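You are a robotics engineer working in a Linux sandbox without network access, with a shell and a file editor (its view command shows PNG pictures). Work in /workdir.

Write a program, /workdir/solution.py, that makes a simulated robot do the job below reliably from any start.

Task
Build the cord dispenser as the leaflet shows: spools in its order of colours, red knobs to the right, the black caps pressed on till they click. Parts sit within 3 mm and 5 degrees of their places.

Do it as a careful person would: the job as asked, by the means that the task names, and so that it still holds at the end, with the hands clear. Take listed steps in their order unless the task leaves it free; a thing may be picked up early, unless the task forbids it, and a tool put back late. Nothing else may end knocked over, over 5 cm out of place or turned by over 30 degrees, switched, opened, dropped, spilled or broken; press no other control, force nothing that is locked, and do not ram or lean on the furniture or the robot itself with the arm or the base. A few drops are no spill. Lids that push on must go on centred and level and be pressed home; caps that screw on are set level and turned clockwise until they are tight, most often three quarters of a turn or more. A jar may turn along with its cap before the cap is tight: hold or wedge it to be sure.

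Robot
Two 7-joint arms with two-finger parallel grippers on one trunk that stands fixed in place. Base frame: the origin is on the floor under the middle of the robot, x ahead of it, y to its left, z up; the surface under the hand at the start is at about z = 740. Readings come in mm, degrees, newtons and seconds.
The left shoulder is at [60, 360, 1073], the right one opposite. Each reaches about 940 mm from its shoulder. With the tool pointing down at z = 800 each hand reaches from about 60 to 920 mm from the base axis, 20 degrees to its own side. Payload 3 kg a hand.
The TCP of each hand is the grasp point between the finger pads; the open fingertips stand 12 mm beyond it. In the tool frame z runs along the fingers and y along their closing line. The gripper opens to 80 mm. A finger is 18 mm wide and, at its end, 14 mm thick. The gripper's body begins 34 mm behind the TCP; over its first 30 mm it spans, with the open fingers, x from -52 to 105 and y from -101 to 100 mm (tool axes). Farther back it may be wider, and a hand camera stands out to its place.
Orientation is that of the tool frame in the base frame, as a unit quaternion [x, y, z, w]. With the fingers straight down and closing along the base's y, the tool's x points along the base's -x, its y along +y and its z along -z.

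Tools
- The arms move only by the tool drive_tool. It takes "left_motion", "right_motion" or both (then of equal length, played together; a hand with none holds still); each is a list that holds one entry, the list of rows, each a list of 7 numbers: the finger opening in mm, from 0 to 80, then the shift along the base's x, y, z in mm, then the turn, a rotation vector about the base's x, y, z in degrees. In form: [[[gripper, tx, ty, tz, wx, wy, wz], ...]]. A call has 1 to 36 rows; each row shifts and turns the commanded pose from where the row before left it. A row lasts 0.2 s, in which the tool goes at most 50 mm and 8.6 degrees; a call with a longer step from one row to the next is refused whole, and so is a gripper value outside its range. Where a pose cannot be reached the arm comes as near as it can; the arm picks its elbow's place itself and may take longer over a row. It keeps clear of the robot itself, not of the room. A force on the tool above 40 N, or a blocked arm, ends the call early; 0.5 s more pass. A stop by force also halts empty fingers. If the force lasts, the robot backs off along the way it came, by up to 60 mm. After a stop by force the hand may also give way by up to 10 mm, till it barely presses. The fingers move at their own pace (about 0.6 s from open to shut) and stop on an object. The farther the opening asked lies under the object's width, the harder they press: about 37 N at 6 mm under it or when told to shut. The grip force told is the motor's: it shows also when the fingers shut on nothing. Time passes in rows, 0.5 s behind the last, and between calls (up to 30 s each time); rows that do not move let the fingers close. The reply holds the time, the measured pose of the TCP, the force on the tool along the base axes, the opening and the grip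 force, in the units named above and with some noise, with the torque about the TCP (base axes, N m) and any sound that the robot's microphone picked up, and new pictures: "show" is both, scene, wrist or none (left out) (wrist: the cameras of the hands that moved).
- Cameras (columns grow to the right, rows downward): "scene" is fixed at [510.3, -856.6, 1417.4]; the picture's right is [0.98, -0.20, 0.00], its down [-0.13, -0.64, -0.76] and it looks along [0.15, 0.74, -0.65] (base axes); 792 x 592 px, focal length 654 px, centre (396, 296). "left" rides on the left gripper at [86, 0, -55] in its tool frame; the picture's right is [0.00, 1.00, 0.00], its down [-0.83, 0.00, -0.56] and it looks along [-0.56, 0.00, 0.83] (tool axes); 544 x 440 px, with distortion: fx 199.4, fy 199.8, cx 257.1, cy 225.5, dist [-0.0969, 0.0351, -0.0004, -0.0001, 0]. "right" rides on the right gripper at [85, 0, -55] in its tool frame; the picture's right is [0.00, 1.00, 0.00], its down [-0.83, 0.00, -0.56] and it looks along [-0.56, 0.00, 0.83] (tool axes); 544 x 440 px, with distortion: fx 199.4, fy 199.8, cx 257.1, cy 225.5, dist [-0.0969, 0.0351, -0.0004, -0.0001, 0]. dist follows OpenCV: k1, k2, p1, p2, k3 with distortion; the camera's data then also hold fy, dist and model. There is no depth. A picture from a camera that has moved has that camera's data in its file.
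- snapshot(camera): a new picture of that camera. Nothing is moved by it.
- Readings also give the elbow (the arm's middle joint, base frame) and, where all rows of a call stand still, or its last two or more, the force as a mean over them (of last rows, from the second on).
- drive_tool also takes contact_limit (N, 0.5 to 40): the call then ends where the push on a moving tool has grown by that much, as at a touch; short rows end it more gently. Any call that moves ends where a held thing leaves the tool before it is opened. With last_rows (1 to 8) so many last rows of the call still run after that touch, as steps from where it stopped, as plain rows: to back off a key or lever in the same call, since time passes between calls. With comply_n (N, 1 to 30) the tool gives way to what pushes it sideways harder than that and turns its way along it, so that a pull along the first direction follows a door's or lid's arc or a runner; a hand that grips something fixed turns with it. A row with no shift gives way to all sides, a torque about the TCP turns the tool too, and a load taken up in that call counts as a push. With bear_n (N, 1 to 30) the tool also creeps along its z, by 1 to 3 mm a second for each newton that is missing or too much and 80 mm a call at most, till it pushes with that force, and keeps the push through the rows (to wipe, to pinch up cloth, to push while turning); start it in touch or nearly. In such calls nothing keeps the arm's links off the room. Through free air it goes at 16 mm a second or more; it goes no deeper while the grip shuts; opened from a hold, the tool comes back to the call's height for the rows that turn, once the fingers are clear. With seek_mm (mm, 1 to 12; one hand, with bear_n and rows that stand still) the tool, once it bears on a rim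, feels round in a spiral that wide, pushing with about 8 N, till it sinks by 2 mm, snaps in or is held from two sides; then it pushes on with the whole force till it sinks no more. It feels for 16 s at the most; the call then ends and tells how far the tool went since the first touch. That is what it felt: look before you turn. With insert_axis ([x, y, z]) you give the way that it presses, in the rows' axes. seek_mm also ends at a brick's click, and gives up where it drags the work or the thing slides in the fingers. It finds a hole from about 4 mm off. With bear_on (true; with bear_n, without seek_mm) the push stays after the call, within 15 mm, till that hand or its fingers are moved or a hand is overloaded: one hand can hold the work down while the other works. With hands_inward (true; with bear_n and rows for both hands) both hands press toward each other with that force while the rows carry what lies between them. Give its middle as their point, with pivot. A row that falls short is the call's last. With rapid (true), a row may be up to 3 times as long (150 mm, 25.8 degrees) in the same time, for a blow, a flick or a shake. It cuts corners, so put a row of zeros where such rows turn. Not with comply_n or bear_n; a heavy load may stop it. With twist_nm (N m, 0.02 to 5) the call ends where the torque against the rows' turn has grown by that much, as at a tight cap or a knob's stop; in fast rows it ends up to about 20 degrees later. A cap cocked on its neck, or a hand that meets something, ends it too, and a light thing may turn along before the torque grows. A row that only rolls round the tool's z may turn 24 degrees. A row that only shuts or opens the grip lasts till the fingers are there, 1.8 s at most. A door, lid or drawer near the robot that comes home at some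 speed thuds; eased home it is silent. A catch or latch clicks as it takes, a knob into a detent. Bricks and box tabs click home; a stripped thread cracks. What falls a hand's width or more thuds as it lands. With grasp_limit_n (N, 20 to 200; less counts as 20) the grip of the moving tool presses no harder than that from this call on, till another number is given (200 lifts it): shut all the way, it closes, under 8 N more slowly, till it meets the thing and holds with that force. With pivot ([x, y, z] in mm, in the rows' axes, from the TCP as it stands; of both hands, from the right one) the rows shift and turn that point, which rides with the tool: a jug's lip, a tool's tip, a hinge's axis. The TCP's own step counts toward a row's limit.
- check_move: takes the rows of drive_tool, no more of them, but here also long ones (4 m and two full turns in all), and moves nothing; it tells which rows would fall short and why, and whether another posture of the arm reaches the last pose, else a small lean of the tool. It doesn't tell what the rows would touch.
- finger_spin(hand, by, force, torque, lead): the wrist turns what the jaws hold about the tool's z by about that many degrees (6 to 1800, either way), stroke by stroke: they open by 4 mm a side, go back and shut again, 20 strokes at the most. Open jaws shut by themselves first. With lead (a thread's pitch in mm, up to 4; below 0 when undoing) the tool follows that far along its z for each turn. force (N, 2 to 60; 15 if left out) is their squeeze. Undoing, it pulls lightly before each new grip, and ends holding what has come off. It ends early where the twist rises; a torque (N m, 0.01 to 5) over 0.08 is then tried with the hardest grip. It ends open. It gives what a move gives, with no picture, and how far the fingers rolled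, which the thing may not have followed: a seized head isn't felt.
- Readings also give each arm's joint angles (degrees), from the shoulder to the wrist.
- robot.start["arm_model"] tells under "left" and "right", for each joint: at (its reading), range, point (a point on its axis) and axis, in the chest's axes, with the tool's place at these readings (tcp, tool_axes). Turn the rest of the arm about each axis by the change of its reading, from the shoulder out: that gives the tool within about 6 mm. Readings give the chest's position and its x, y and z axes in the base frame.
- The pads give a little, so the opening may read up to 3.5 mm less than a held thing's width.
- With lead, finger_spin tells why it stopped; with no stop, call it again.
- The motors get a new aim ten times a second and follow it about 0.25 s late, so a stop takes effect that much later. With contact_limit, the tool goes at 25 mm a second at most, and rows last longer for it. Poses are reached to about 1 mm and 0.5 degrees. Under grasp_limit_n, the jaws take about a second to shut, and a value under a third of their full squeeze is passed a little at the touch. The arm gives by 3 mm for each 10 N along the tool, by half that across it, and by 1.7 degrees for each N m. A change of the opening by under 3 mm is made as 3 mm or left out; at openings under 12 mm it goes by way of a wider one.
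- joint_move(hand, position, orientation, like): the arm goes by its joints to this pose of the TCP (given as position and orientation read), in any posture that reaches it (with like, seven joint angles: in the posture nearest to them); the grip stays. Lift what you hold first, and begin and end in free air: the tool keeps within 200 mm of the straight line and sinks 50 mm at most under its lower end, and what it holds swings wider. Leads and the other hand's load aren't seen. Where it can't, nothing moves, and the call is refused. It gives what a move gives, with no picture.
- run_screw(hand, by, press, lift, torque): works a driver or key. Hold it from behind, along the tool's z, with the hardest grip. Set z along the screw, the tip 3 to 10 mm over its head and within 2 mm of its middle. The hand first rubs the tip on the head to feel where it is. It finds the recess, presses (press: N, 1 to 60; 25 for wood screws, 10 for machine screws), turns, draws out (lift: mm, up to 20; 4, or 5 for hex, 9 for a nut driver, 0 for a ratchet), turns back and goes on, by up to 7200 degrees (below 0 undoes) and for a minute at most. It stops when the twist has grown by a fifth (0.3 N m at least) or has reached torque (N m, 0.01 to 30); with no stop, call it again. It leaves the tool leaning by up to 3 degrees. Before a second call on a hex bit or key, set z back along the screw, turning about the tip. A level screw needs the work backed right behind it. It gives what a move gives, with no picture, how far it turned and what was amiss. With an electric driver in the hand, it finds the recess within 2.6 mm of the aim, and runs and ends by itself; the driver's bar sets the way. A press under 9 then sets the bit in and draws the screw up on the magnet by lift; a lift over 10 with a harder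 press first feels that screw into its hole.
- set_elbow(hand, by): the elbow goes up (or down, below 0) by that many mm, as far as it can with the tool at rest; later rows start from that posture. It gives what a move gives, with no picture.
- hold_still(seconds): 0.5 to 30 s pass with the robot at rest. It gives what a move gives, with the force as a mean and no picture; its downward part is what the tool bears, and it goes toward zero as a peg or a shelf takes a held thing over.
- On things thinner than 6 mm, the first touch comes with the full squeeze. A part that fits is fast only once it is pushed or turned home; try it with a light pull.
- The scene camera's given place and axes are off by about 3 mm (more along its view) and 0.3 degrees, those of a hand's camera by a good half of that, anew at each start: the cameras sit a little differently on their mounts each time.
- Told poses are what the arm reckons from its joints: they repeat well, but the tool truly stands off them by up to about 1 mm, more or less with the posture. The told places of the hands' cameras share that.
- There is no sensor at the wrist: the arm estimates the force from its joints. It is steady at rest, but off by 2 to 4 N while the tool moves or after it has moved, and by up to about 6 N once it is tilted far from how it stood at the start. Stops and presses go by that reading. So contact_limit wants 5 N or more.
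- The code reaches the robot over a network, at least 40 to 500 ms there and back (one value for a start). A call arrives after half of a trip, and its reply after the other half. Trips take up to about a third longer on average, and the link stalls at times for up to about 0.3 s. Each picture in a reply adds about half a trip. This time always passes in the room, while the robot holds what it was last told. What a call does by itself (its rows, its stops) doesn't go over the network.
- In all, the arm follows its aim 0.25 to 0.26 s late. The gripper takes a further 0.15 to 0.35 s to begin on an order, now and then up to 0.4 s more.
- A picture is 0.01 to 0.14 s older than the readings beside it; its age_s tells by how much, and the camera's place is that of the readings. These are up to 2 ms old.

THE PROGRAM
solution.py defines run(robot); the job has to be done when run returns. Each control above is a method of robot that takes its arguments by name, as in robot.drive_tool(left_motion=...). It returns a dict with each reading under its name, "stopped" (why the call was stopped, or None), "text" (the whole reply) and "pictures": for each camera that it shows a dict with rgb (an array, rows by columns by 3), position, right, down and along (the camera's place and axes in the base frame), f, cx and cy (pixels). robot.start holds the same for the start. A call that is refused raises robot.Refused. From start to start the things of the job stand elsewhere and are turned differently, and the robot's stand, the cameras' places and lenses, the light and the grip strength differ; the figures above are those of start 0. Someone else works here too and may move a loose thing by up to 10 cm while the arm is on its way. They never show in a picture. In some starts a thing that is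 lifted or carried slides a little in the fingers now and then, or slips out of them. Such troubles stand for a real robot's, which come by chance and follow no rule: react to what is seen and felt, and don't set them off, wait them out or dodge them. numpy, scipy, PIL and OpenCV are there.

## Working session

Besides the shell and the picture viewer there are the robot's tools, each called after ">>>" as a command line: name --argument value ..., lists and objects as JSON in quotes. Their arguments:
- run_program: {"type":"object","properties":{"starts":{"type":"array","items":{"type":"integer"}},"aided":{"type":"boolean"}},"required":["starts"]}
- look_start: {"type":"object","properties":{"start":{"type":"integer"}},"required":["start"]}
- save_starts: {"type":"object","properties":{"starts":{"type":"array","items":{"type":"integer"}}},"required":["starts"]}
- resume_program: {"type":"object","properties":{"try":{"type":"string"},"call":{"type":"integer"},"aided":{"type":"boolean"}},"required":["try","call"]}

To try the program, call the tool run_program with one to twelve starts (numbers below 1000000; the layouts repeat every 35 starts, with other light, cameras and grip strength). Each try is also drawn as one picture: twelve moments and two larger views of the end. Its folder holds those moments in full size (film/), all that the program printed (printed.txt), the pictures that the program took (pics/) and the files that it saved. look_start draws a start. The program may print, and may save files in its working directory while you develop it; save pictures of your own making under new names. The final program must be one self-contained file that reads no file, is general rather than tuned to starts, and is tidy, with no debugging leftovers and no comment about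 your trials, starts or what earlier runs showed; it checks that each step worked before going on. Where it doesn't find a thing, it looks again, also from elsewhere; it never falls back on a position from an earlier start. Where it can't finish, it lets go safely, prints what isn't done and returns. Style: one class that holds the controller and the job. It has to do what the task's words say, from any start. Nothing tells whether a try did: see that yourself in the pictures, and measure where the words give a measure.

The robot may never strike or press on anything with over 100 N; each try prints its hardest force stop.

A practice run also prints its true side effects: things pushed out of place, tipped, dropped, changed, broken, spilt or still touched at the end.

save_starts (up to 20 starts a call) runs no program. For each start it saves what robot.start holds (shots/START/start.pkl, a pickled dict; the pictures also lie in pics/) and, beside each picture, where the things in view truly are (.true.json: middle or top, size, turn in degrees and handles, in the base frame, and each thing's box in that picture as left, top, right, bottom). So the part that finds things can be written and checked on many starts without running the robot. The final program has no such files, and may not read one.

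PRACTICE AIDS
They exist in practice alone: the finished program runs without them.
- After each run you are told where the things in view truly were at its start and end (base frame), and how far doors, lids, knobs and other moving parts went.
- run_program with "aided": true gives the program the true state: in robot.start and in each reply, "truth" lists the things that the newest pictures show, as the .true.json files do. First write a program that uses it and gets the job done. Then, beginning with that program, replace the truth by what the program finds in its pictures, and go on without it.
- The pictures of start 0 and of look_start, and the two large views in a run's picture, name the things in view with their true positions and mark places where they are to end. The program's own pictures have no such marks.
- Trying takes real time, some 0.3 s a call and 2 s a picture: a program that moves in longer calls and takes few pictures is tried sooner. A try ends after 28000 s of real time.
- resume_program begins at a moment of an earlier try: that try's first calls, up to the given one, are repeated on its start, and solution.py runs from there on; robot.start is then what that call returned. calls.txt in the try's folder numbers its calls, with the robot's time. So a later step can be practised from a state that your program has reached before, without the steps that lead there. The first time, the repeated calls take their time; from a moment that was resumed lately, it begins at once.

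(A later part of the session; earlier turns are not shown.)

```bash
cd /workdir; wc dev/*.py; cat dev/core.py
```

```text
    52    148   2505 dev/base.py
   378   2451  17143 dev/core.py
   202    624  13366 dev/exp1.py
   105    556   7053 dev/harness.py
   977   5834  52659 dev/job.py
    29     95   1347 dev/ld.py
    37    102   2106 dev/m1.py
    26     77   1337 dev/m2.py
    38     94   1891 dev/m3.py
    23     64   1072 dev/m4.py
    52    123   2252 dev/m5.py
    58    187   3167 dev/m6.py
    29    110   1482 dev/m7.py
    33    116   1652 dev/m7b.py
    16     58    895 dev/mont.py
   319   2181  16425 dev/see.py
    92    252   5066 dev/vis.py
  2466  13072 131418 total
import cv2
import numpy as np
from scipy.spatial.transform import Rotation

HANDS = ("left", "right")
X, Y, Z = np.eye(3)
DOWN = np.diag([-1.0, 1.0, -1.0])

# The hand camera as it is meant to sit in the tool frame.
CAMERA_PLACE = np.array([85.0, 0.0, -55.0])
CAMERA_AXES = Rotation.from_euler("YZ", [-34.2, 90], degrees=True).as_matrix()
PALM_TINT = np.array([1.03, 1.0, 0.94])


class Record:
    """A plain bundle of named values."""

    def __init__(self, **values):
        self.__dict__.update(values)


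# ---------------------------------------------------------------- geometry

def unit(v):
    return v / np.maximum(np.linalg.norm(v, axis=-1, keepdims=True), 1e-9)


def wrap(angle, period=360.0):
    return (angle + period / 2) % period - period / 2


def turned(rotvec):
    return Rotation.from_rotvec(np.radians(rotvec)).as_matrix()


def axes_of(heading, pitch=0.0, roll=0.0):
    """Axes whose x points along heading and rises by pitch, rolled about the level heading."""
    (ch, cp, cr), (sh, sp, sr) = np.cos(np.radians([heading, pitch, roll])), np.sin(np.radians([heading, pitch, roll]))
    return (np.array([[ch, -sh, 0], [sh, ch, 0], [0, 0, 1]]) @ np.array([[1, 0, 0], [0, cr, -sr], [0, sr, cr]])
            @ np.array([[cp, 0, -sp], [0, 1, 0], [sp, 0, cp]]))


def pose_from(place, axes, near=0.0):
    """The pose (x, y, z, heading, pitch, roll) of a frame, its heading within half a turn of near."""
    level = np.hypot(axes[0, 1], axes[1, 1])
    if level > 1e-6:
        angles = np.arctan2([-axes[0, 1], axes[2, 0], axes[2, 1]], [axes[1, 1], axes[2, 2], level])
    else:
        angles = np.arctan2([axes[1, 0], 0, axes[2, 1]], [axes[0, 0], 1, 0])
    heading, pitch, roll = np.degrees(angles)
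    return np.array([*place, near + wrap(heading - near), pitch, roll])


def pose_at(place, heading=0.0, pitch=0.0, roll=0.0):
    return np.array([*place, heading, pitch, roll], float)


def point_on(pose, local):
    return pose[:3] + np.asarray(local, float) @ axes_of(*pose[3:]).T


def point_in(pose, point):
    return (np.asarray(point, float) - pose[:3]) @ axes_of(*pose[3:])


def compose(pose, local):
    return pose_from(point_on(pose, local[:3]), axes_of(*pose[3:]) @ axes_of(*local[3:]), pose[3] + local[3])


def relative(pose, other):
    return pose_from(point_in(pose, other[:3]), axes_of(*pose[3:]).T @ axes_of(*other[3:]), other[3] - pose[3])


def inverse(pose):
    return relative(pose, np.zeros(6))


def shifted(pose, shift):
    return pose + np.r_[shift, 0, 0, 0]


def distance(a, b):
    return np.linalg.norm(a[:3] - b[:3])


def angle_between(a, b):
    return np.degrees(np.arccos(np.clip((np.sum(axes_of(*a[3:]) * axes_of(*b[3:])) - 1) / 2, -1, 1)))


def blend(start, end, count):
    """So many poses from start to end, over which the lean and the twist about the leaning axis change evenly."""
    def split(pose):
        axes = axes_of(*pose[3:])
        lean = unit(np.cross(Z, axes[:, 2])) * np.degrees(np.arccos(min(axes[2, 2], 1)))
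        return np.r_[pose[:3], lean, pose_from(pose[:3], turned(-lean) @ axes, pose[3])[3]]

    return np.array([pose_from(step[:3], turned(step[3:6]) @ axes_of(step[6]), step[6])
                     for step in np.linspace(split(start), split(end), count)])


def boxes_at(pose, shape, margin=0.0):
    """A shape is a list of boxes (middle, half size); placed at a pose, each becomes a row of middle, axes and half size."""
    axes = axes_of(*pose[3:])
    return np.array([[pose[:3] + axes @ middle, *axes.T, np.add(half, margin)] for middle, half in shape])


def overlap(these, those):
    """Whether any of these placed boxes cuts into any of those."""
    a, b = np.broadcast_arrays(these[:, None], those[None])
    across = np.cross(a[..., 1:4, None, :], b[..., None, 1:4, :]).reshape(*a.shape[:2], 9, 3)
    ways = np.concatenate([a[..., 1:4, :], b[..., 1:4, :], across], -2).swapaxes(-1, -2)
    gap = np.abs((a - b)[..., :1, :] @ ways) - sum(box[..., 4:, :] @ np.abs(box[..., 1:4, :] @ ways) for box in (a, b))
    return (gap.max(-1) < 1e-6).any()


# ----------------------------------------------------------------- cameras
# A hand's frame has x the way its camera faces, y along the closing line and z from the fingers to the wrist.

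def white_balance(picture):
    """Gains that take out a hand camera's colour cast, judged by the grey palm at the foot of its picture."""
    rgb = np.asarray(picture["rgb"])
    rows, columns = rgb.shape[:2]
    palm = np.median(rgb[-rows // 11:-5, columns // 4:-columns // 4].reshape(-1, 3), 0) + 1
    return np.clip(PALM_TINT * palm[1] / palm, 0.75, 1.33)


def make_view(picture, tcp, opening, mount, gains=1.0):
    told = Rotation.from_matrix(np.array([picture["right"], picture["down"], picture["along"]], float).T).as_matrix()
    rgb = (np.asarray(picture["rgb"]) * gains / 255).astype(np.float32)
    view = Record(
        rgb=rgb, light=cv2.GaussianBlur(rgb ** 2.2, (0, 0), 0.6),
        tcp=np.array(tcp, float), tool=told @ CAMERA_AXES.T, opening=opening, blocks=[], tints={},
        focal=np.array([picture["f"], picture.get("fy", picture["f"])]),
        centre=np.array([picture["cx"], picture["cy"]]), lens=np.array(picture.get("dist", np.zeros(5)), float))
    view.hand = pose_from(view.tcp, view.tool @ DOWN)
    return mounted(view, mount)


def mounted(view, mount):
    view.eye = view.tcp + view.tool @ (CAMERA_PLACE + mount[:3])
    view.axes = view.tool @ CAMERA_AXES @ turned(mount[3:])
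    return view


def project(view, points):
    q = (points - view.eye) @ view.axes
    depth = np.maximum(q[..., 2], 1.0)
    x, y = q[..., 0] / depth, q[..., 1] / depth
    r = np.minimum(x * x + y * y, 9.0)
    k1, k2, p1, p2, k3 = view.lens
    gain = 1 + r * (k1 + r * (k2 + r * k3))
    return np.stack([x * gain + 2 * p1 * x * y + p2 * (r + 2 * x * x),
                     y * gain + p1 * (r + 2 * y * y) + 2 * p2 * x * y], -1) * view.focal + view.centre


def ray_through(view, uv):
    (fx, fy), (cx, cy) = view.focal, view.centre
    flat = cv2.undistortPointsIter(np.reshape(uv, (-1, 1, 2)).astype(float), np.array([[fx, 0, cx], [0, fy, cy], [0, 0, 1]]),
                                   view.lens, None, None, (cv2.TERM_CRITERIA_COUNT, 25, 0))[:, 0]
    return np.c_[flat, np.ones(len(flat))] @ view.axes.T


def ground(view, uv, level):
    """Where the rays through these pixels meet the given height."""
    rays = ray_through(view, uv)
    return view.eye + rays * ((level - view.eye[2]) / np.minimum(rays[:, 2:], -0.02))


def behind(eye, points, pose, half):
    """Whether a box stands between the eye and each point."""
    start = point_in(pose, eye)
    way = point_in(pose, points) - start
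    way = np.where(np.abs(way) < 1e-6, 1e-6, way)
    a, b = (-np.asarray(half) - start) / way, (np.asarray(half) - start) / way
    enter, leave = np.minimum(a, b).max(-1), np.maximum(a, b).min(-1)
    return (enter < leave) & (enter > 0) & (enter < 1)


def hand_screens(opening):
    """The boxes of the palm and the fingers that hide things from the hand's camera."""
    boxes = [((0, 0, 74), (28, 102, 41))]
    for side in (-1, 1):
        boxes += [((0, side * (opening / 2 + 8.6), -2), (11, 7.4, 11)), ((0, side * (opening / 2 + 16), 22), (13, 12, 14))]
    return boxes


def in_sight(view, points):
    uv = project(view, points)
    seen = ((uv > 4) & (uv < np.array(view.rgb.shape[1::-1]) - 5)).all(-1)
    eye, local = point_in(view.hand, view.eye), point_in(view.hand, points)
    for middle, half in hand_screens(view.opening):
        seen &= ~behind(eye, local, pose_at(middle, 0), half)
    for pose, half in view.blocks:
        seen &= ~behind(view.eye, points, pose, half)
    return seen


def sample(image, uv):
    flat = uv.reshape(len(uv), -1, 2).astype(np.float32)
    values = cv2.remap(image, flat[..., 0], flat[..., 1], cv2.INTER_LINEAR, borderMode=cv2.BORDER_REPLICATE)
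    return values.reshape(uv.shape[:-1] + image.shape[2:])


# ------------------------------------------------------------ edge fitting
# An outline is an array of rows: point, tangent, outward way, sign of the outward change (0: any), whether it shows.

def edge(a, b, out, count, sign=1, shows=True, inset=0.04):
    a, b = np.array(a, float), np.array(b, float)
    rows = np.empty((count, 11))
    rows[:, :3] = a + (b - a) * np.linspace(inset, 1 - inset, count)[:, None]
    rows[:, 3:] = [*(b - a) / np.linalg.norm(b - a), *out, sign, shows]
    return rows


def arc(centre, u, v, radius, angles, out=None, sign=1, shows=True):
    c, s = np.cos(angles)[:, None], np.sin(angles)[:, None]
    rows = np.empty((len(angles), 11))
    rows[:, :3], rows[:, 3:6] = centre + radius * (c * u + s * v), c * v - s * u
    rows[:, 6:9] = c * u + s * v if out is None else out
    rows[:, 9], rows[:, 10] = sign, shows
    return rows


def placed(pose, parts):
    rows, axes = np.vstack(parts), axes_of(*pose[3:])
    rows[:, :9] = (rows[:, :9].reshape(-1, 3) @ axes.T).reshape(-1, 9)
    rows[:, :3] += pose[:3]
    return rows


def find_edges(view, image, outline, width, floor):
    """For each point of an outline the nearest clear edge across it: its place, normal and contrast."""
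    points = outline[:, :3]
    uv = project(view, points)
    along = unit(project(view, points + 0.5 * outline[:, 3:6]) - uv)
    normal = np.stack([-along[:, 1], along[:, 0]], 1)
    normal *= np.where(((project(view, points + 0.5 * outline[:, 6:9]) - uv) * normal).sum(1) < 0, -1, 1)[:, None]
    steps = np.arange(-width - 2, width + 2.01, 0.5)
    grid = (uv[:, None, None] + steps[None, :, None, None] * normal[:, None, None]
            + np.array([-1.2, 0, 1.2])[None, None, :, None] * along[:, None, None])
    profile = sample(image, grid).mean(2).reshape(len(uv), len(steps), -1)
    change = profile[:, 2:] - profile[:, :-2]
    sign = outline[:, 9:10]
    slope = np.where(sign == 0, np.sqrt((change ** 2).mean(2)), change.mean(2) * sign)
    contrast = slope / (np.abs(profile[:, 1:-1]).mean(2) + floor)
    steps = steps[1:-1]
    peak = np.zeros(slope.shape, bool)
    peak[:, 1:-1] = (slope[:, 1:-1] >= slope[:, :-2]) & (slope[:, 1:-1] > slope[:, 2:])
    merit = np.where(peak & (np.abs(steps) <= width), contrast * np.exp(-0.8 * (steps / width) ** 2), 0)
    row, best = np.arange(len(uv)), np.clip(merit.argmax(1), 1, len(steps) - 2)
    a, b, c = (slope[row, best + k] for k in (-1, 0, 1))
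    offset = steps[best] + np.clip(0.25 * (a - c) / np.minimum(a - 2 * b + c, -1e-9), -0.5, 0.5)
    return uv + offset[:, None] * normal, normal, np.where(merit[row, best] > 0, contrast[row, best], 0)


def fit(views, model, guess, spread, channel=None, widths=(8, 6, 4, 3, 2), swell=0.01):
    """Adjusts the numbers in guess, each within about its spread, until model(numbers, view) lies on the edges seen.

    The edges are sought in the light, or in a channel that runs from about 0 to 1. They may all lie some swell pixels
    outside or inside the outline. Returns the numbers and, for the worst view, the share of the outline that found an edge.
    """
    guess, spread = np.r_[guess, 0.0], np.r_[spread, swell]
    numbers, free = guess.copy(), np.flatnonzero(spread > 0)
    images = [channel(view) if channel else view.light for view in views]
    floor, weak = (0.7, 0.05) if channel else (0.015, 0.04)

    def misses(values):
        return [((project(view, model(values[:-1], view)[keep, :3]) - uv) * normal).sum(1) + values[-1]
                for view, (keep, uv, normal, _) in zip(views, found)]

    for width in widths:
        found = []
        for view, image in zip(views, images):
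            outline = model(numbers[:-1], view)
            keep = (outline[:, 10] > 1) | (outline[:, 10] > 0) & in_sight(view, outline[:, :3])
            if keep.sum() < 6:
                return guess[:-1], 0.0
            found.append((keep, *find_edges(view, image, outline[keep], width, floor)))
        trust = np.concatenate([np.clip(f[3] / weak - 0.5, 0, 2) / 2 for f in found])
        miss = np.concatenate(misses(numbers))
        slopes = np.stack([(np.concatenate(misses(numbers + 0.02 * step)) - miss) / 0.02
                           for step in np.eye(len(numbers))[free]], 1)
        for _ in range(4):
            weight = trust / (1 + (miss / max(0.3, width / 5)) ** 2) / 0.3 ** 2
            step = np.linalg.solve(slopes.T @ (slopes * weight[:, None]) + np.diag(spread[free] ** -2.0),
                                   slopes.T @ (weight * miss) + (numbers - guess)[free] / spread[free] ** 2)
            numbers[free] -= step
            miss = miss - slopes @ step
    return numbers[:-1], min(np.mean((np.abs(m) < 1.0) & (f[3] > weak)) for m, f in zip(misses(numbers), found))


# ---------------------------------------------------------------- outlines

PLINTH_HALF = np.array([91.8, 63.75])
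PLINTH_HEIGHT = 28.0
SLOT_X = 73.5
CHEEK_HALF = np.array([50.0, 4.5, 30.5])
ROW_Y = 28.0
ROD_TIP = 179.0


def pad_outline(view):
    parts = []
    for side in (1, -1):
        inner, outer = side * (view.opening / 2 + 1), side * (view.opening / 2 + 9.4)
        parts += [edge((-8.75, inner, -9.57), (-8.75, outer, -9.57), -Z, 6, 1, 2, 0.2),
                  edge((-8.75, outer, -9.57), (-8.75, outer, 4.44), side * Y, 8, 1, 2, 0.15),
                  edge((-8.75, outer, 4.44), (10.93, outer, 4.44), side * Y, 8, 1, 2, 0.15),
                  edge((10.93, inner, 4.44), (10.93, outer, 4.44), X, 6, 1, 2, 0.2)]
    return placed(view.hand, parts)


def plinth_outline(pose, view, open_slots=()):
    """The plinth's frame lies in the middle of its top, x to the right and y to the back."""
    (a, b), low, eye = PLINTH_HALF, -25.8, point_in(pose, view.eye)
    parts = []
    for s in (1, -1):
        parts += [edge((-a, s * b, 0), (a, s * b, 0), s * Y, 30, 1, eye[1] * s < b - 3),
                  edge((-a, s * b, low), (a, s * b, low), s * Y - Z, 30, 1, eye[1] * s > b + 15),
                  edge((s * a, -b, 0), (s * a, b, 0), s * X, 24, 1, eye[0] * s < a - 3),
                  edge((s * a, -b, low), (s * a, b, low), s * X - Z, 24, 1, eye[0] * s > a + 15)]
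        for t in (1, -1):
            parts.append(edge((s * a, t * b, low + 2), (s * a, t * b, -2), s * X + t * Y, 5, 1,
                              (eye[0] * s > a) != (eye[1] * t > b)))
    for s in open_slots:
        inner, outer, half = s * 68.23, s * 80.5, 51.55
        parts += [edge((outer, -half, 0), (outer, half, 0), s * X, 16),
                  edge((inner, -half, 0), (inner, half, 0), -s * X, 16, 1, eye[0] * s > 38),
                  *(edge((inner, t * half, 0), (outer, t * half, 0), t * Y, 3) for t in (1, -1))]
    return placed(pose, parts)


def cheek_outline(pose, view, depth=44.0):
    """A cheek's frame lies in its middle, x along it and y through it; depth is how much of its height is in the open."""
    (a, b, top), eye = CHEEK_HALF, point_in(pose, view.eye)
    face, end = np.copysign(b, eye[1]), np.copysign(a, eye[0])
    parts = []
    for s in (1, -1):
        parts += [edge((-a, s * b, top), (a, s * b, top), s * Y, 20, 0),
                  edge((s * a, -b, top), (s * a, b, top), s * X, 5, 0, inset=0.2),
                  edge((-end, s * b, top), (-end, s * b, top - depth), -end * X, 10, 0, eye[1] * s > 30),
                  edge((end, s * b, top), (end, s * b, top - depth), s * Y, 10, 0, abs(eye[0]) > a + 15 or eye[1] * s > 30),
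                  arc((s * ROW_Y, face, 0.5), X, Z, 4.0, np.arange(12) * np.pi / 6, None, 0, abs(eye[1]) > 0.45 * eye[2])]
    if depth >= 2 * top:
        parts += [edge((end, -b, -top), (end, b, -top), -Z, 8, 0, abs(eye[0]) > a + 15, 0.2),
                  edge((-a, face, -top), (a, face, -top), -Z, 20, 0, abs(eye[1]) > 30)]
    return placed(pose, parts)


def cylinder_outline(pose, view, half, radius, flange=0.0, sign=-1, count=10):
    """The outline of a cylinder along the x of pose; between flanges that stand so far above it only its near side shows."""
    eye = point_in(pose, view.eye)
    u = unit(eye * [0, 1, 1] + 1e-6 * Z)
    v = np.cross(X, u)
    rim = np.arccos(min(radius / (np.hypot(*eye[1:]) + 1e-6), 0.9))
    parts = []
    for s in (-1, 1):
        side, facing = np.cos(rim) * u + s * np.sin(rim) * v, eye[0] * s > half
        angles = np.linspace(-0.8, 0.8, 13) * rim + np.pi * (facing and not flange)
        parts += [edge(radius * side - half * X, radius * side + half * X, side, count, sign, inset=1.5 / count),
                  arc(s * half * X, u, v, radius + flange * facing, angles, s * X, sign)]
    return placed(pose, parts)


def spool_outline(pose, view):
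    return cylinder_outline(pose, view, 15.6, 13.9, 0.8)


def button_outline(pose, view, sign=-1):
    """The outline of a cap or of a rod's knob."""
    return cylinder_outline(pose, view, 8.4, 9.9, 0, sign)


def shaft_outline(pose, view):
    """A rod's frame lies in the middle of its knob, x toward its tip."""
    shaft = cylinder_outline(compose(pose, pose_at((100, 0, 0), 0)), view, 82, 3.3, 0, -1, 14)
    tip = cylinder_outline(compose(pose, pose_at((ROD_TIP - 3.7, 0, 0), 0)), view, 3, 3.1)
    return np.vstack([shaft[:14], shaft[27:41], tip[-13:]])
```

```bash
cd /workdir; cat dev/see.py
```

```text
from contextlib import suppress
from itertools import islice, permutations, product
from core import *

# ------------------------------------------------------------ finding things

TABLE = 740.0
BOARD_TOP = TABLE + 8
SPOOL_CRADLE_LEVEL = TABLE + 25.3
ROD_CRADLE_LEVEL = TABLE + 26.6
PLINTH_TOP = TABLE + PLINTH_HEIGHT
SPOOL_BOARD_HALF = np.array([82.0, 122.0])
ROD_BOARD_HALF = np.array([105.0, 122.0])
LEAFLET_X = 980.0
WORKPLACE = np.array([[440.0, -760.0], [1000.0, 400.0]])


def darkness(view):
    return -np.log(view.light.mean(2) + 0.01)


def warmth(view):
    return 3 * np.log((view.light[..., 0] + 0.01) / (view.light[..., 2] + 0.01))


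def slope_map(views, channel, top, foot, grain):
    """The workplace from above: how the channel changes along x and along y, no edge counting for more than a clear one.

    A thing that stands out in the channel shows its far edges at the height of its top and its near ones at its foot.
    """
    xs, ys = (np.arange(low, high, grain) for low, high in WORKPLACE.T)
    total, count = np.zeros((len(xs), len(ys), 2), np.float32), np.zeros((len(xs), len(ys), 1), np.float32)
    for view in views:
        image = channel(view).astype(np.float32)
        for level, side in ((top, 1), (foot, -1)):
            points = np.stack([*np.meshgrid(xs, ys, indexing="ij"), np.full((len(xs), len(ys)), level)], -1)
            slopes = np.stack(np.gradient(cv2.GaussianBlur(sample(image, project(view, points)), (0, 0), 1.0)), -1)
            back = unit(view.eye - points)
            weight = cv2.erode(in_sight(view, points).astype(np.uint8), np.ones((5, 5), np.uint8))[..., None] * back[..., 2:] ** 4
            fits = side * (slopes * back[..., :2]).sum(-1, keepdims=True) > 0
            total += weight * fits * slopes / (np.linalg.norm(slopes, axis=-1, keepdims=True) + 0.08)
            count += weight / 2
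    return total / (count + 0.02)


def find_rectangles(views, half, channel, levels, headings, count=1, grain=2.0):
    """The level rectangles of this size that stand out most in the channel, as poses of their tops; levels are those of top and foot."""
    slopes = slope_map(views, channel, *levels, grain)
    reach = int(np.hypot(*half) / grain) + 3
    grid = np.stack(np.meshgrid(*[np.arange(-reach, reach + 1) * grain] * 2, indexing="ij"), -1)
    scores = []
    for heading in headings:
        inside = np.clip((half - np.abs(grid @ axes_of(heading)[:2, :2])).min(-1) / (2 * grain) + 0.5, 0, 1)
        scores.append(sum(cv2.filter2D(slopes[..., k], -1, np.gradient(inside, axis=k).astype(np.float32),
                                       borderType=cv2.BORDER_CONSTANT) for k in (0, 1)))
    scores, found = np.array(scores) * grain / (4 * half.sum()), []
    for _ in range(count):
        turn, i, j = np.unravel_index(scores.argmax(), scores.shape)
        found.append((pose_at((*WORKPLACE[0] + grain * np.array([i, j]), levels[0]), headings[turn]), scores.max()))
        scores[:, max(i - 8, 0):i + 9, max(j - 8, 0):j + 9] = -1
    return found


def find_table_edge(views, grain=2.0):
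    """The table's near edge, as a pose on it whose x points into the table, and how clearly it shows."""
    slopes = slope_map(views, lambda view: warmth(view) - darkness(view) / 2, TABLE, TABLE, grain)[..., 0]
    ys, xs = np.arange(-500.0, 250.0, 5), np.arange(WORKPLACE[0, 0], 700, grain)
    lines = [(x, heading) for x in xs for heading in np.arange(-8, 8.1, 0.5)]
    cells = np.array([np.c_[ys, x - ys * np.tan(np.radians(heading))] for x, heading in lines])
    scores = sample(slopes, (cells - WORKPLACE[0, ::-1]) / grain).mean(1)
    x, heading = lines[scores.argmax()]
    return pose_at((x, 0, TABLE), heading), scores.max()


# ---------------------------------------------------------- coloured things

# Hue, how far it may be off, and the least saturation.
TINTS = {"red": (0, 13, 0.48), "orange": (24, 8, 0.66), "yellow": (49, 9, 0.56),
         "green": (118, 30, 0.38), "blue": (224, 18, 0.45), "purple": (275, 20, 0.36)}


def ramp(values, width):
    return np.clip(values / width + 0.5, 0, 1)


def tinted(view, colour):
    """For each pixel how surely it has this colour, from 0 to 1."""
    if colour not in view.tints:
        hue, saturation, value = cv2.split(cv2.cvtColor(cv2.GaussianBlur(view.rgb, (0, 0), 0.7), cv2.COLOR_RGB2HSV))
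        if colour == "black":
            value = value / cv2.blur(cv2.dilate(cv2.medianBlur(value, 5), np.ones((31, 31), np.uint8)), (41, 41))
            view.tints[colour] = ramp(0.36 + 0.26 * ramp(0.33 - saturation, 0.15) - value, 0.3)
        else:
            middle, play, least = TINTS[colour]
            view.tints[colour] = (ramp(play - np.abs(wrap(hue - middle)), play) * ramp(saturation - least, 0.3)
                                  * ramp(value - 0.06, 0.04))
    return view.tints[colour]


def patches(view, colour):
    mask = cv2.morphologyEx((tinted(view, colour) > 0.45).astype(np.uint8), cv2.MORPH_OPEN, np.ones((2, 2), np.uint8))
    hulls = [cv2.convexHull(rim)[:, 0].astype(np.float32) for rim in cv2.findContours(mask, cv2.RETR_EXTERNAL, cv2.CHAIN_APPROX_NONE)[0]]
    return [(np.array(cv2.minAreaRect(hull)[0]) - 0.5, hull) for hull in hulls if cv2.contourArea(hull) > 3]


def find_blobs(view, colour, level):
    """The place and the width of each patch of this colour, taken to lie at the given height."""
    blobs = []
    for middle, hull in patches(view, colour):
        place = ground(view, middle, level)[0]
        area = cv2.contourArea(ground(view, hull, level)[:, :2].astype(np.float32))
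        if in_sight(view, place):
            blobs.append((place, np.sqrt(area * unit(view.eye - place)[2])))
    return blobs


def redness(view):
    red, green, blue = cv2.split(cv2.GaussianBlur(view.rgb, (0, 0), 0.6))
    return 1.2 * (red - 2 * green + blue) / (red + 0.25)


def rod_tint(view):
    """High on a red knob and on a steel shaft, which is cooler than the wood and the table round it."""
    return 2 * np.maximum(redness(view) - 0.15, 0) - np.minimum(warmth(view), 2.5) / 3


def shaft_heading(views, knob):
    """The way in which a shaft leads off from this place, and how clearly it does."""
    headings, scores = np.arange(-180.0, 180.0, 1.0), 0
    along = np.stack([np.cos(np.radians(headings)), np.sin(np.radians(headings)), np.full(len(headings), -0.015)], 1)[:, None]
    line = knob + along * np.arange(16.0, 172.0, 4)[:, None]
    for view in views:
        image, aside = cv2.GaussianBlur(rod_tint(view), (0, 0), 1.0), 8 * unit(np.cross(along, view.eye - line))
        middle, one, other = (sample(image, project(view, line + k * aside)) for k in (0, 1, -1))
        stands_out = np.clip((middle - np.maximum(one, other)) / 0.1, 0, 1)
        scores = scores + (stands_out * in_sight(view, line)).mean(1) / len(views)
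    return headings[scores.argmax()], scores.max()


def hollowness(view, cap, end):
    """How much darker than its rim the middle of this end of a cap is: near 0 at the closed end."""
    turn = np.arange(24) * np.pi / 12
    discs = np.array([[(8.5 * end, r * np.cos(a), r * np.sin(a)) for a in turn] for r in (1.5, 3.0, 4.5, 6.0)])
    value = sample(view.rgb.max(2), project(view, point_on(cap, discs)))
    return 1 - np.percentile(value[:3], 15) / np.percentile(value[2:], 70)


def read_leaflet(view):
    """The colours of the back row and of the front row, from left to right, in the leaflet's picture from above; and its y."""
    spots = {}
    for colour in TINTS:
        rays = np.array([ray_through(view, middle)[0] for middle, _ in patches(view, colour)]).reshape(-1, 3)
        upright = view.eye + rays * (LEAFLET_X - view.eye[0]) / np.maximum(rays[:, :1], 0.05)
        spots[colour] = (upright[:, 1:] * [-1, 1])[upright[:, 2] > TABLE - 20]
    if not all(map(len, spots.values())):
        return None
    grid = np.array([(column, row, 1) for row in (1, 0) for column in range(3)], float)
    orders, best = np.array(list(permutations(range(6)))), (0.12, None)
    for seed in spots["purple"]:
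        near = [group[np.argsort(np.linalg.norm(group - seed, axis=1))[:count]]
                for group, count in zip(spots.values(), (3, 2, 2, 1, 1, 1))]
        for six in product(*near):
            points = np.array(six)[orders]
            frames = np.linalg.pinv(grid) @ points
            across, up = frames[:, 0], frames[:, 1]
            square = (across[:, 0] > 4 * np.abs(across[:, 1])) & (up[:, 1] > 2 * np.abs(up[:, 0]))
            miss = np.where(square, np.abs(grid @ frames - points).max((1, 2)) / (np.abs(across[:, 0]) + 1e-6), 9)
            if miss.min() < best[0]:
                best = miss.min(), (np.array(list(spots))[orders[miss.argmin()]].reshape(2, 3).tolist(), -np.mean(six, 0)[0])
    return best[1]


# ------------------------------------------------------------ measuring parts
# Each measure takes the views, the part and a guess of its pose, and gives its pose and how well that fits.

def best_of(fits):
    return max(fits, key=lambda result: result[1])


def blob_near(view, part, place):
    """The place of the patch of the part's colour and size that lies nearest to this place, at its height."""
    places = [spot for spot, width in find_blobs(view, part.colour, place[2]) if 0.6 < width / part.kind.blob < 1.35]
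    return min(places, key=lambda spot: distance(spot, place), default=None)


def blob_centre(views, part, place):
    """Where the views' rays to the part's patch meet."""
    spots = [blob_near(view, part, place) for view in views]
    if any(spot is None or distance(spot, place) > 35 for spot in spots):
        return None
    across = [np.eye(3) - np.outer(way, way) for way in (unit(spot - view.eye) for spot, view in zip(spots, views))]
    return np.linalg.solve(sum(across) + 0.002 * np.eye(3), sum(a @ spot for a, spot in zip(across, spots)) + 0.002 * place)


def measure_cylinder(views, part, guess, outline):
    centre = blob_centre(views, part, guess[:3])
    if centre is None:
        return guess, 0.0
    pitches, spread = ((0, 35, -35), [6, 6, 6, 25, 8, 0]) if len(views) > 1 else ((0,), [6, 6, 0, 25, 0, 0])
    turns = [guess[3:5], (0, 90), *product((0, 45, 90, 135), pitches)]
    return best_of(fit(views, outline, pose_at(centre, *turn), spread, lambda view: tinted(view, part.colour), swell=0.7)
                   for turn in turns)


def at_rest(pose):
    """A cylinder that is found nearly lying or nearly standing is just that."""
    way = axes_of(*pose[3:])[:, 0]
    heading, pitch = np.degrees([np.arctan2(way[1], way[0]), np.arcsin(np.clip(way[2], -1, 1))])
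    return pose_at(pose[:3], heading, 0 if abs(pitch) < 7 else np.copysign(90, pitch) if abs(pitch) > 80 else pitch)


def measure_spool(views, part, guess):
    pose, score = measure_cylinder(views, part, guess, spool_outline)
    return at_rest(pose), score


def coverage(view, colour, pose, half, radius):
    """How much of the side of a cylinder here has this colour; None if too little of it is in sight."""
    eye = point_in(pose, view.eye)
    angles = np.arctan2(eye[2], eye[1]) + np.linspace(-1, 1, 9)
    points = point_on(pose, [(x, radius * np.cos(a), radius * np.sin(a)) for x in np.linspace(-half, half, 9) for a in angles])
    points = points[in_sight(view, points)]
    return sample(tinted(view, colour), project(view, points)).mean() if len(points) > 45 else None


def measure_cap(views, part, guess):
    rough = measure_cylinder(views, part, guess, lambda pose, view: cylinder_outline(pose, view, 7.4, 9.6))
    fine = fit(views, lambda pose, view: button_outline(pose, view, 1), at_rest(rough[0]), [2, 2, 2, 6, 3, 0], None, (4, 3, 2), 0.5)
    pose, score = fine if fine[1] > 0.6 else rough
    return at_rest(pose), score * (rough[1] > 0)


def measure_knob(views, guess):
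    return fit(views, button_outline, guess, [5, 5, 5 * (len(views) > 1), 0, 0, 0], redness, swell=0.5)


def on_line(rod, knob):
    """Whether a rod with its knob here has its tip in its holes."""
    if rod.goal is None:
        return False
    x, y, z = point_in(rod.goal, knob)
    return -166 < x < 8 and abs(y) < 4 - x / 25 and -4 + x / 16 < z < 4


def measure_rod(views, part, guess):
    centre = blob_centre(views, part, guess[:3])
    if centre is None:
        return guess, 0.0
    knob, score = measure_knob(views, pose_at(centre, guess[3]))
    if on_line(part, knob[:3]):
        return measure_knob(views, pose_at(knob[:3], part.goal[3]))
    heading, clearness = shaft_heading(views, centre)
    knob, score = measure_knob(views, pose_at(centre, heading))
    pose, _ = best_of(fit(views, shaft_outline, knob + [0, 0, 0, 0, pitch, 0], [0, 0, 0, 3, 3, 0], rod_tint, swell=0.3)
                      for pitch in (0, -4, 4))
    if len(views) == 1 or abs(pose[2] - ROD_CRADLE_LEVEL) < 2 and abs(pose[4]) < 2:
        pose[[2, 4]] = ROD_CRADLE_LEVEL, 0
    return pose, score * (clearness > 0.35)


def measure_cheek(views, part, guess):
    return best_of(fit(views, cheek_outline, compose(guess, pose_at((0, aside, 0), turn)), [5, 5, 1.5, 3, 0, 0])
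                   for aside in (0, -5, 5) for turn in (0, -3, 3))


def measure_slide(view, part, gripped):
    """How a held cheek or rod now sits in the fingers, in which it may have sunk and tipped since it was gripped."""
    down = -axes_of(*view.hand[3:])[2] * [1, 0, 1]

    def held(numbers):
        sunk, tipped, ahead, aside, askew = numbers
        return compose(pose_at(sunk * down + ahead * np.cross(Y, down) + aside * Y, askew, tipped), gripped)

    def model(numbers, view):
        pose = compose(view.hand, held(numbers))
        if part.kind is CHEEK:
            return cheek_outline(pose, view, 2 * CHEEK_HALF[2])
        return np.vstack([button_outline(pose, view), shaft_outline(pose, view)])

    channel, sinks, tips = (None, (0, 5, 10, 15, 20), (0, -6, 6)) if part.kind is CHEEK else (rod_tint, (0, 4), (0, -2, 2, 4, 7, 11, 16))
    fits = [fit([view], model, [sunk, tipped, 0, 0, 0], [3, 2, 0.5, 0.7, 0.5], channel, (6, 4, 3, 2), 0.3)
            for sunk, tipped in product(sinks, tips)]
    (sunk, tipped, _, aside, askew), score = max(fits, key=lambda found: found[1] - 0.004 * np.abs(found[0][:2]).sum())
    if part.kind is CHEEK:
        return held([sunk * (abs(sunk) > 3.5), tipped * (abs(tipped) > 5), 0, 0, 0]), score
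    slid = max(abs(sunk), abs(sunk + ROD_TIP * np.radians(tipped))) > 3
    return held([sunk * slid, tipped * slid, 0, aside, askew]), score


# --------------------------------------------------------------------- parts

def grasp(place, heading, pitch, width, penalty=0.0):
    """A hand's pose in a part's frame, the part's width between the pads, and how many degrees of lean it is worth to avoid."""
    return Record(pose=pose_at(place, heading, pitch), width=width, penalty=penalty)


def slanted(rise, heading, pitch, width, penalty):
    return grasp(axes_of(heading, pitch) @ (rise * Z), heading, pitch, width, penalty)


ROLLS = [axes_of(0, 0, roll) for roll in (*range(-8, 9, 2), *range(10, 351, 5))]

# turns leave a part looking the same; rests are the height, pitch and roll at which it stays put on the table.
SPOOL = Record(
    shape=[((0, 0, 0), (22, 14.5, 9)), ((0, 0, 0), (22, 9, 14.5))], blob=29, measure=measure_spool, rests=[(14.5, 0, 0), (19.8, 15, 0), (23.6, 30, 0)],
    turns=np.array([flip @ roll for flip in (axes_of(0), axes_of(180)) for roll in ROLLS]),
    grasps=[slanted(6, 0, 0, 28, 0), slanted(4, 90, 0, 44, 12), *(slanted(7, 0, pitch, 28, 5) for pitch in (-90, -70, -45, -20, 20, 45))])
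CAP = Record(
    shape=[((0, 0, 0), (9, 10, 10))], blob=19, measure=measure_cap, rests=[(10, 0, 0)], turns=np.array(ROLLS),
    grasps=[grasp((-1, 0, 8.3), 0, 0, 20), grasp((-1, 0, 8.3), 180, 0, 20, 15),
            *(slanted(10, heading, pitch, 20, 10) for heading in (0, 180) for pitch in (-45, 45))])
ROD = Record(
    shape=[((0, 0, 0), (9, 10, 10)), ((94, 0, 0), (85, 3.5, 3.5))], blob=19, measure=measure_rod, rests=[(10, -2.1, 0)],
    turns=np.array(ROLLS),
    grasps=[grasp((-7, 0, 3), 180, -50, 20), grasp((-7, 0, 3.5), 180, -42, 20, 25), grasp((0, 0, 5), 180, -10, 20, 40)])
CHEEK = Record(
    shape=[((0, 0, 0), CHEEK_HALF)], blob=None, measure=measure_cheek, rests=[],
    turns=np.array([axes_of(heading, pitch) for heading in (0, 180) for pitch in (0, 180)]),
    grasps=[grasp((0, 0, 11), 0, 8, 9), grasp((0, 0, 15), 0, 20, 9, 5), grasp((0, 0, 29), 0, 0, 9, 40)])
```

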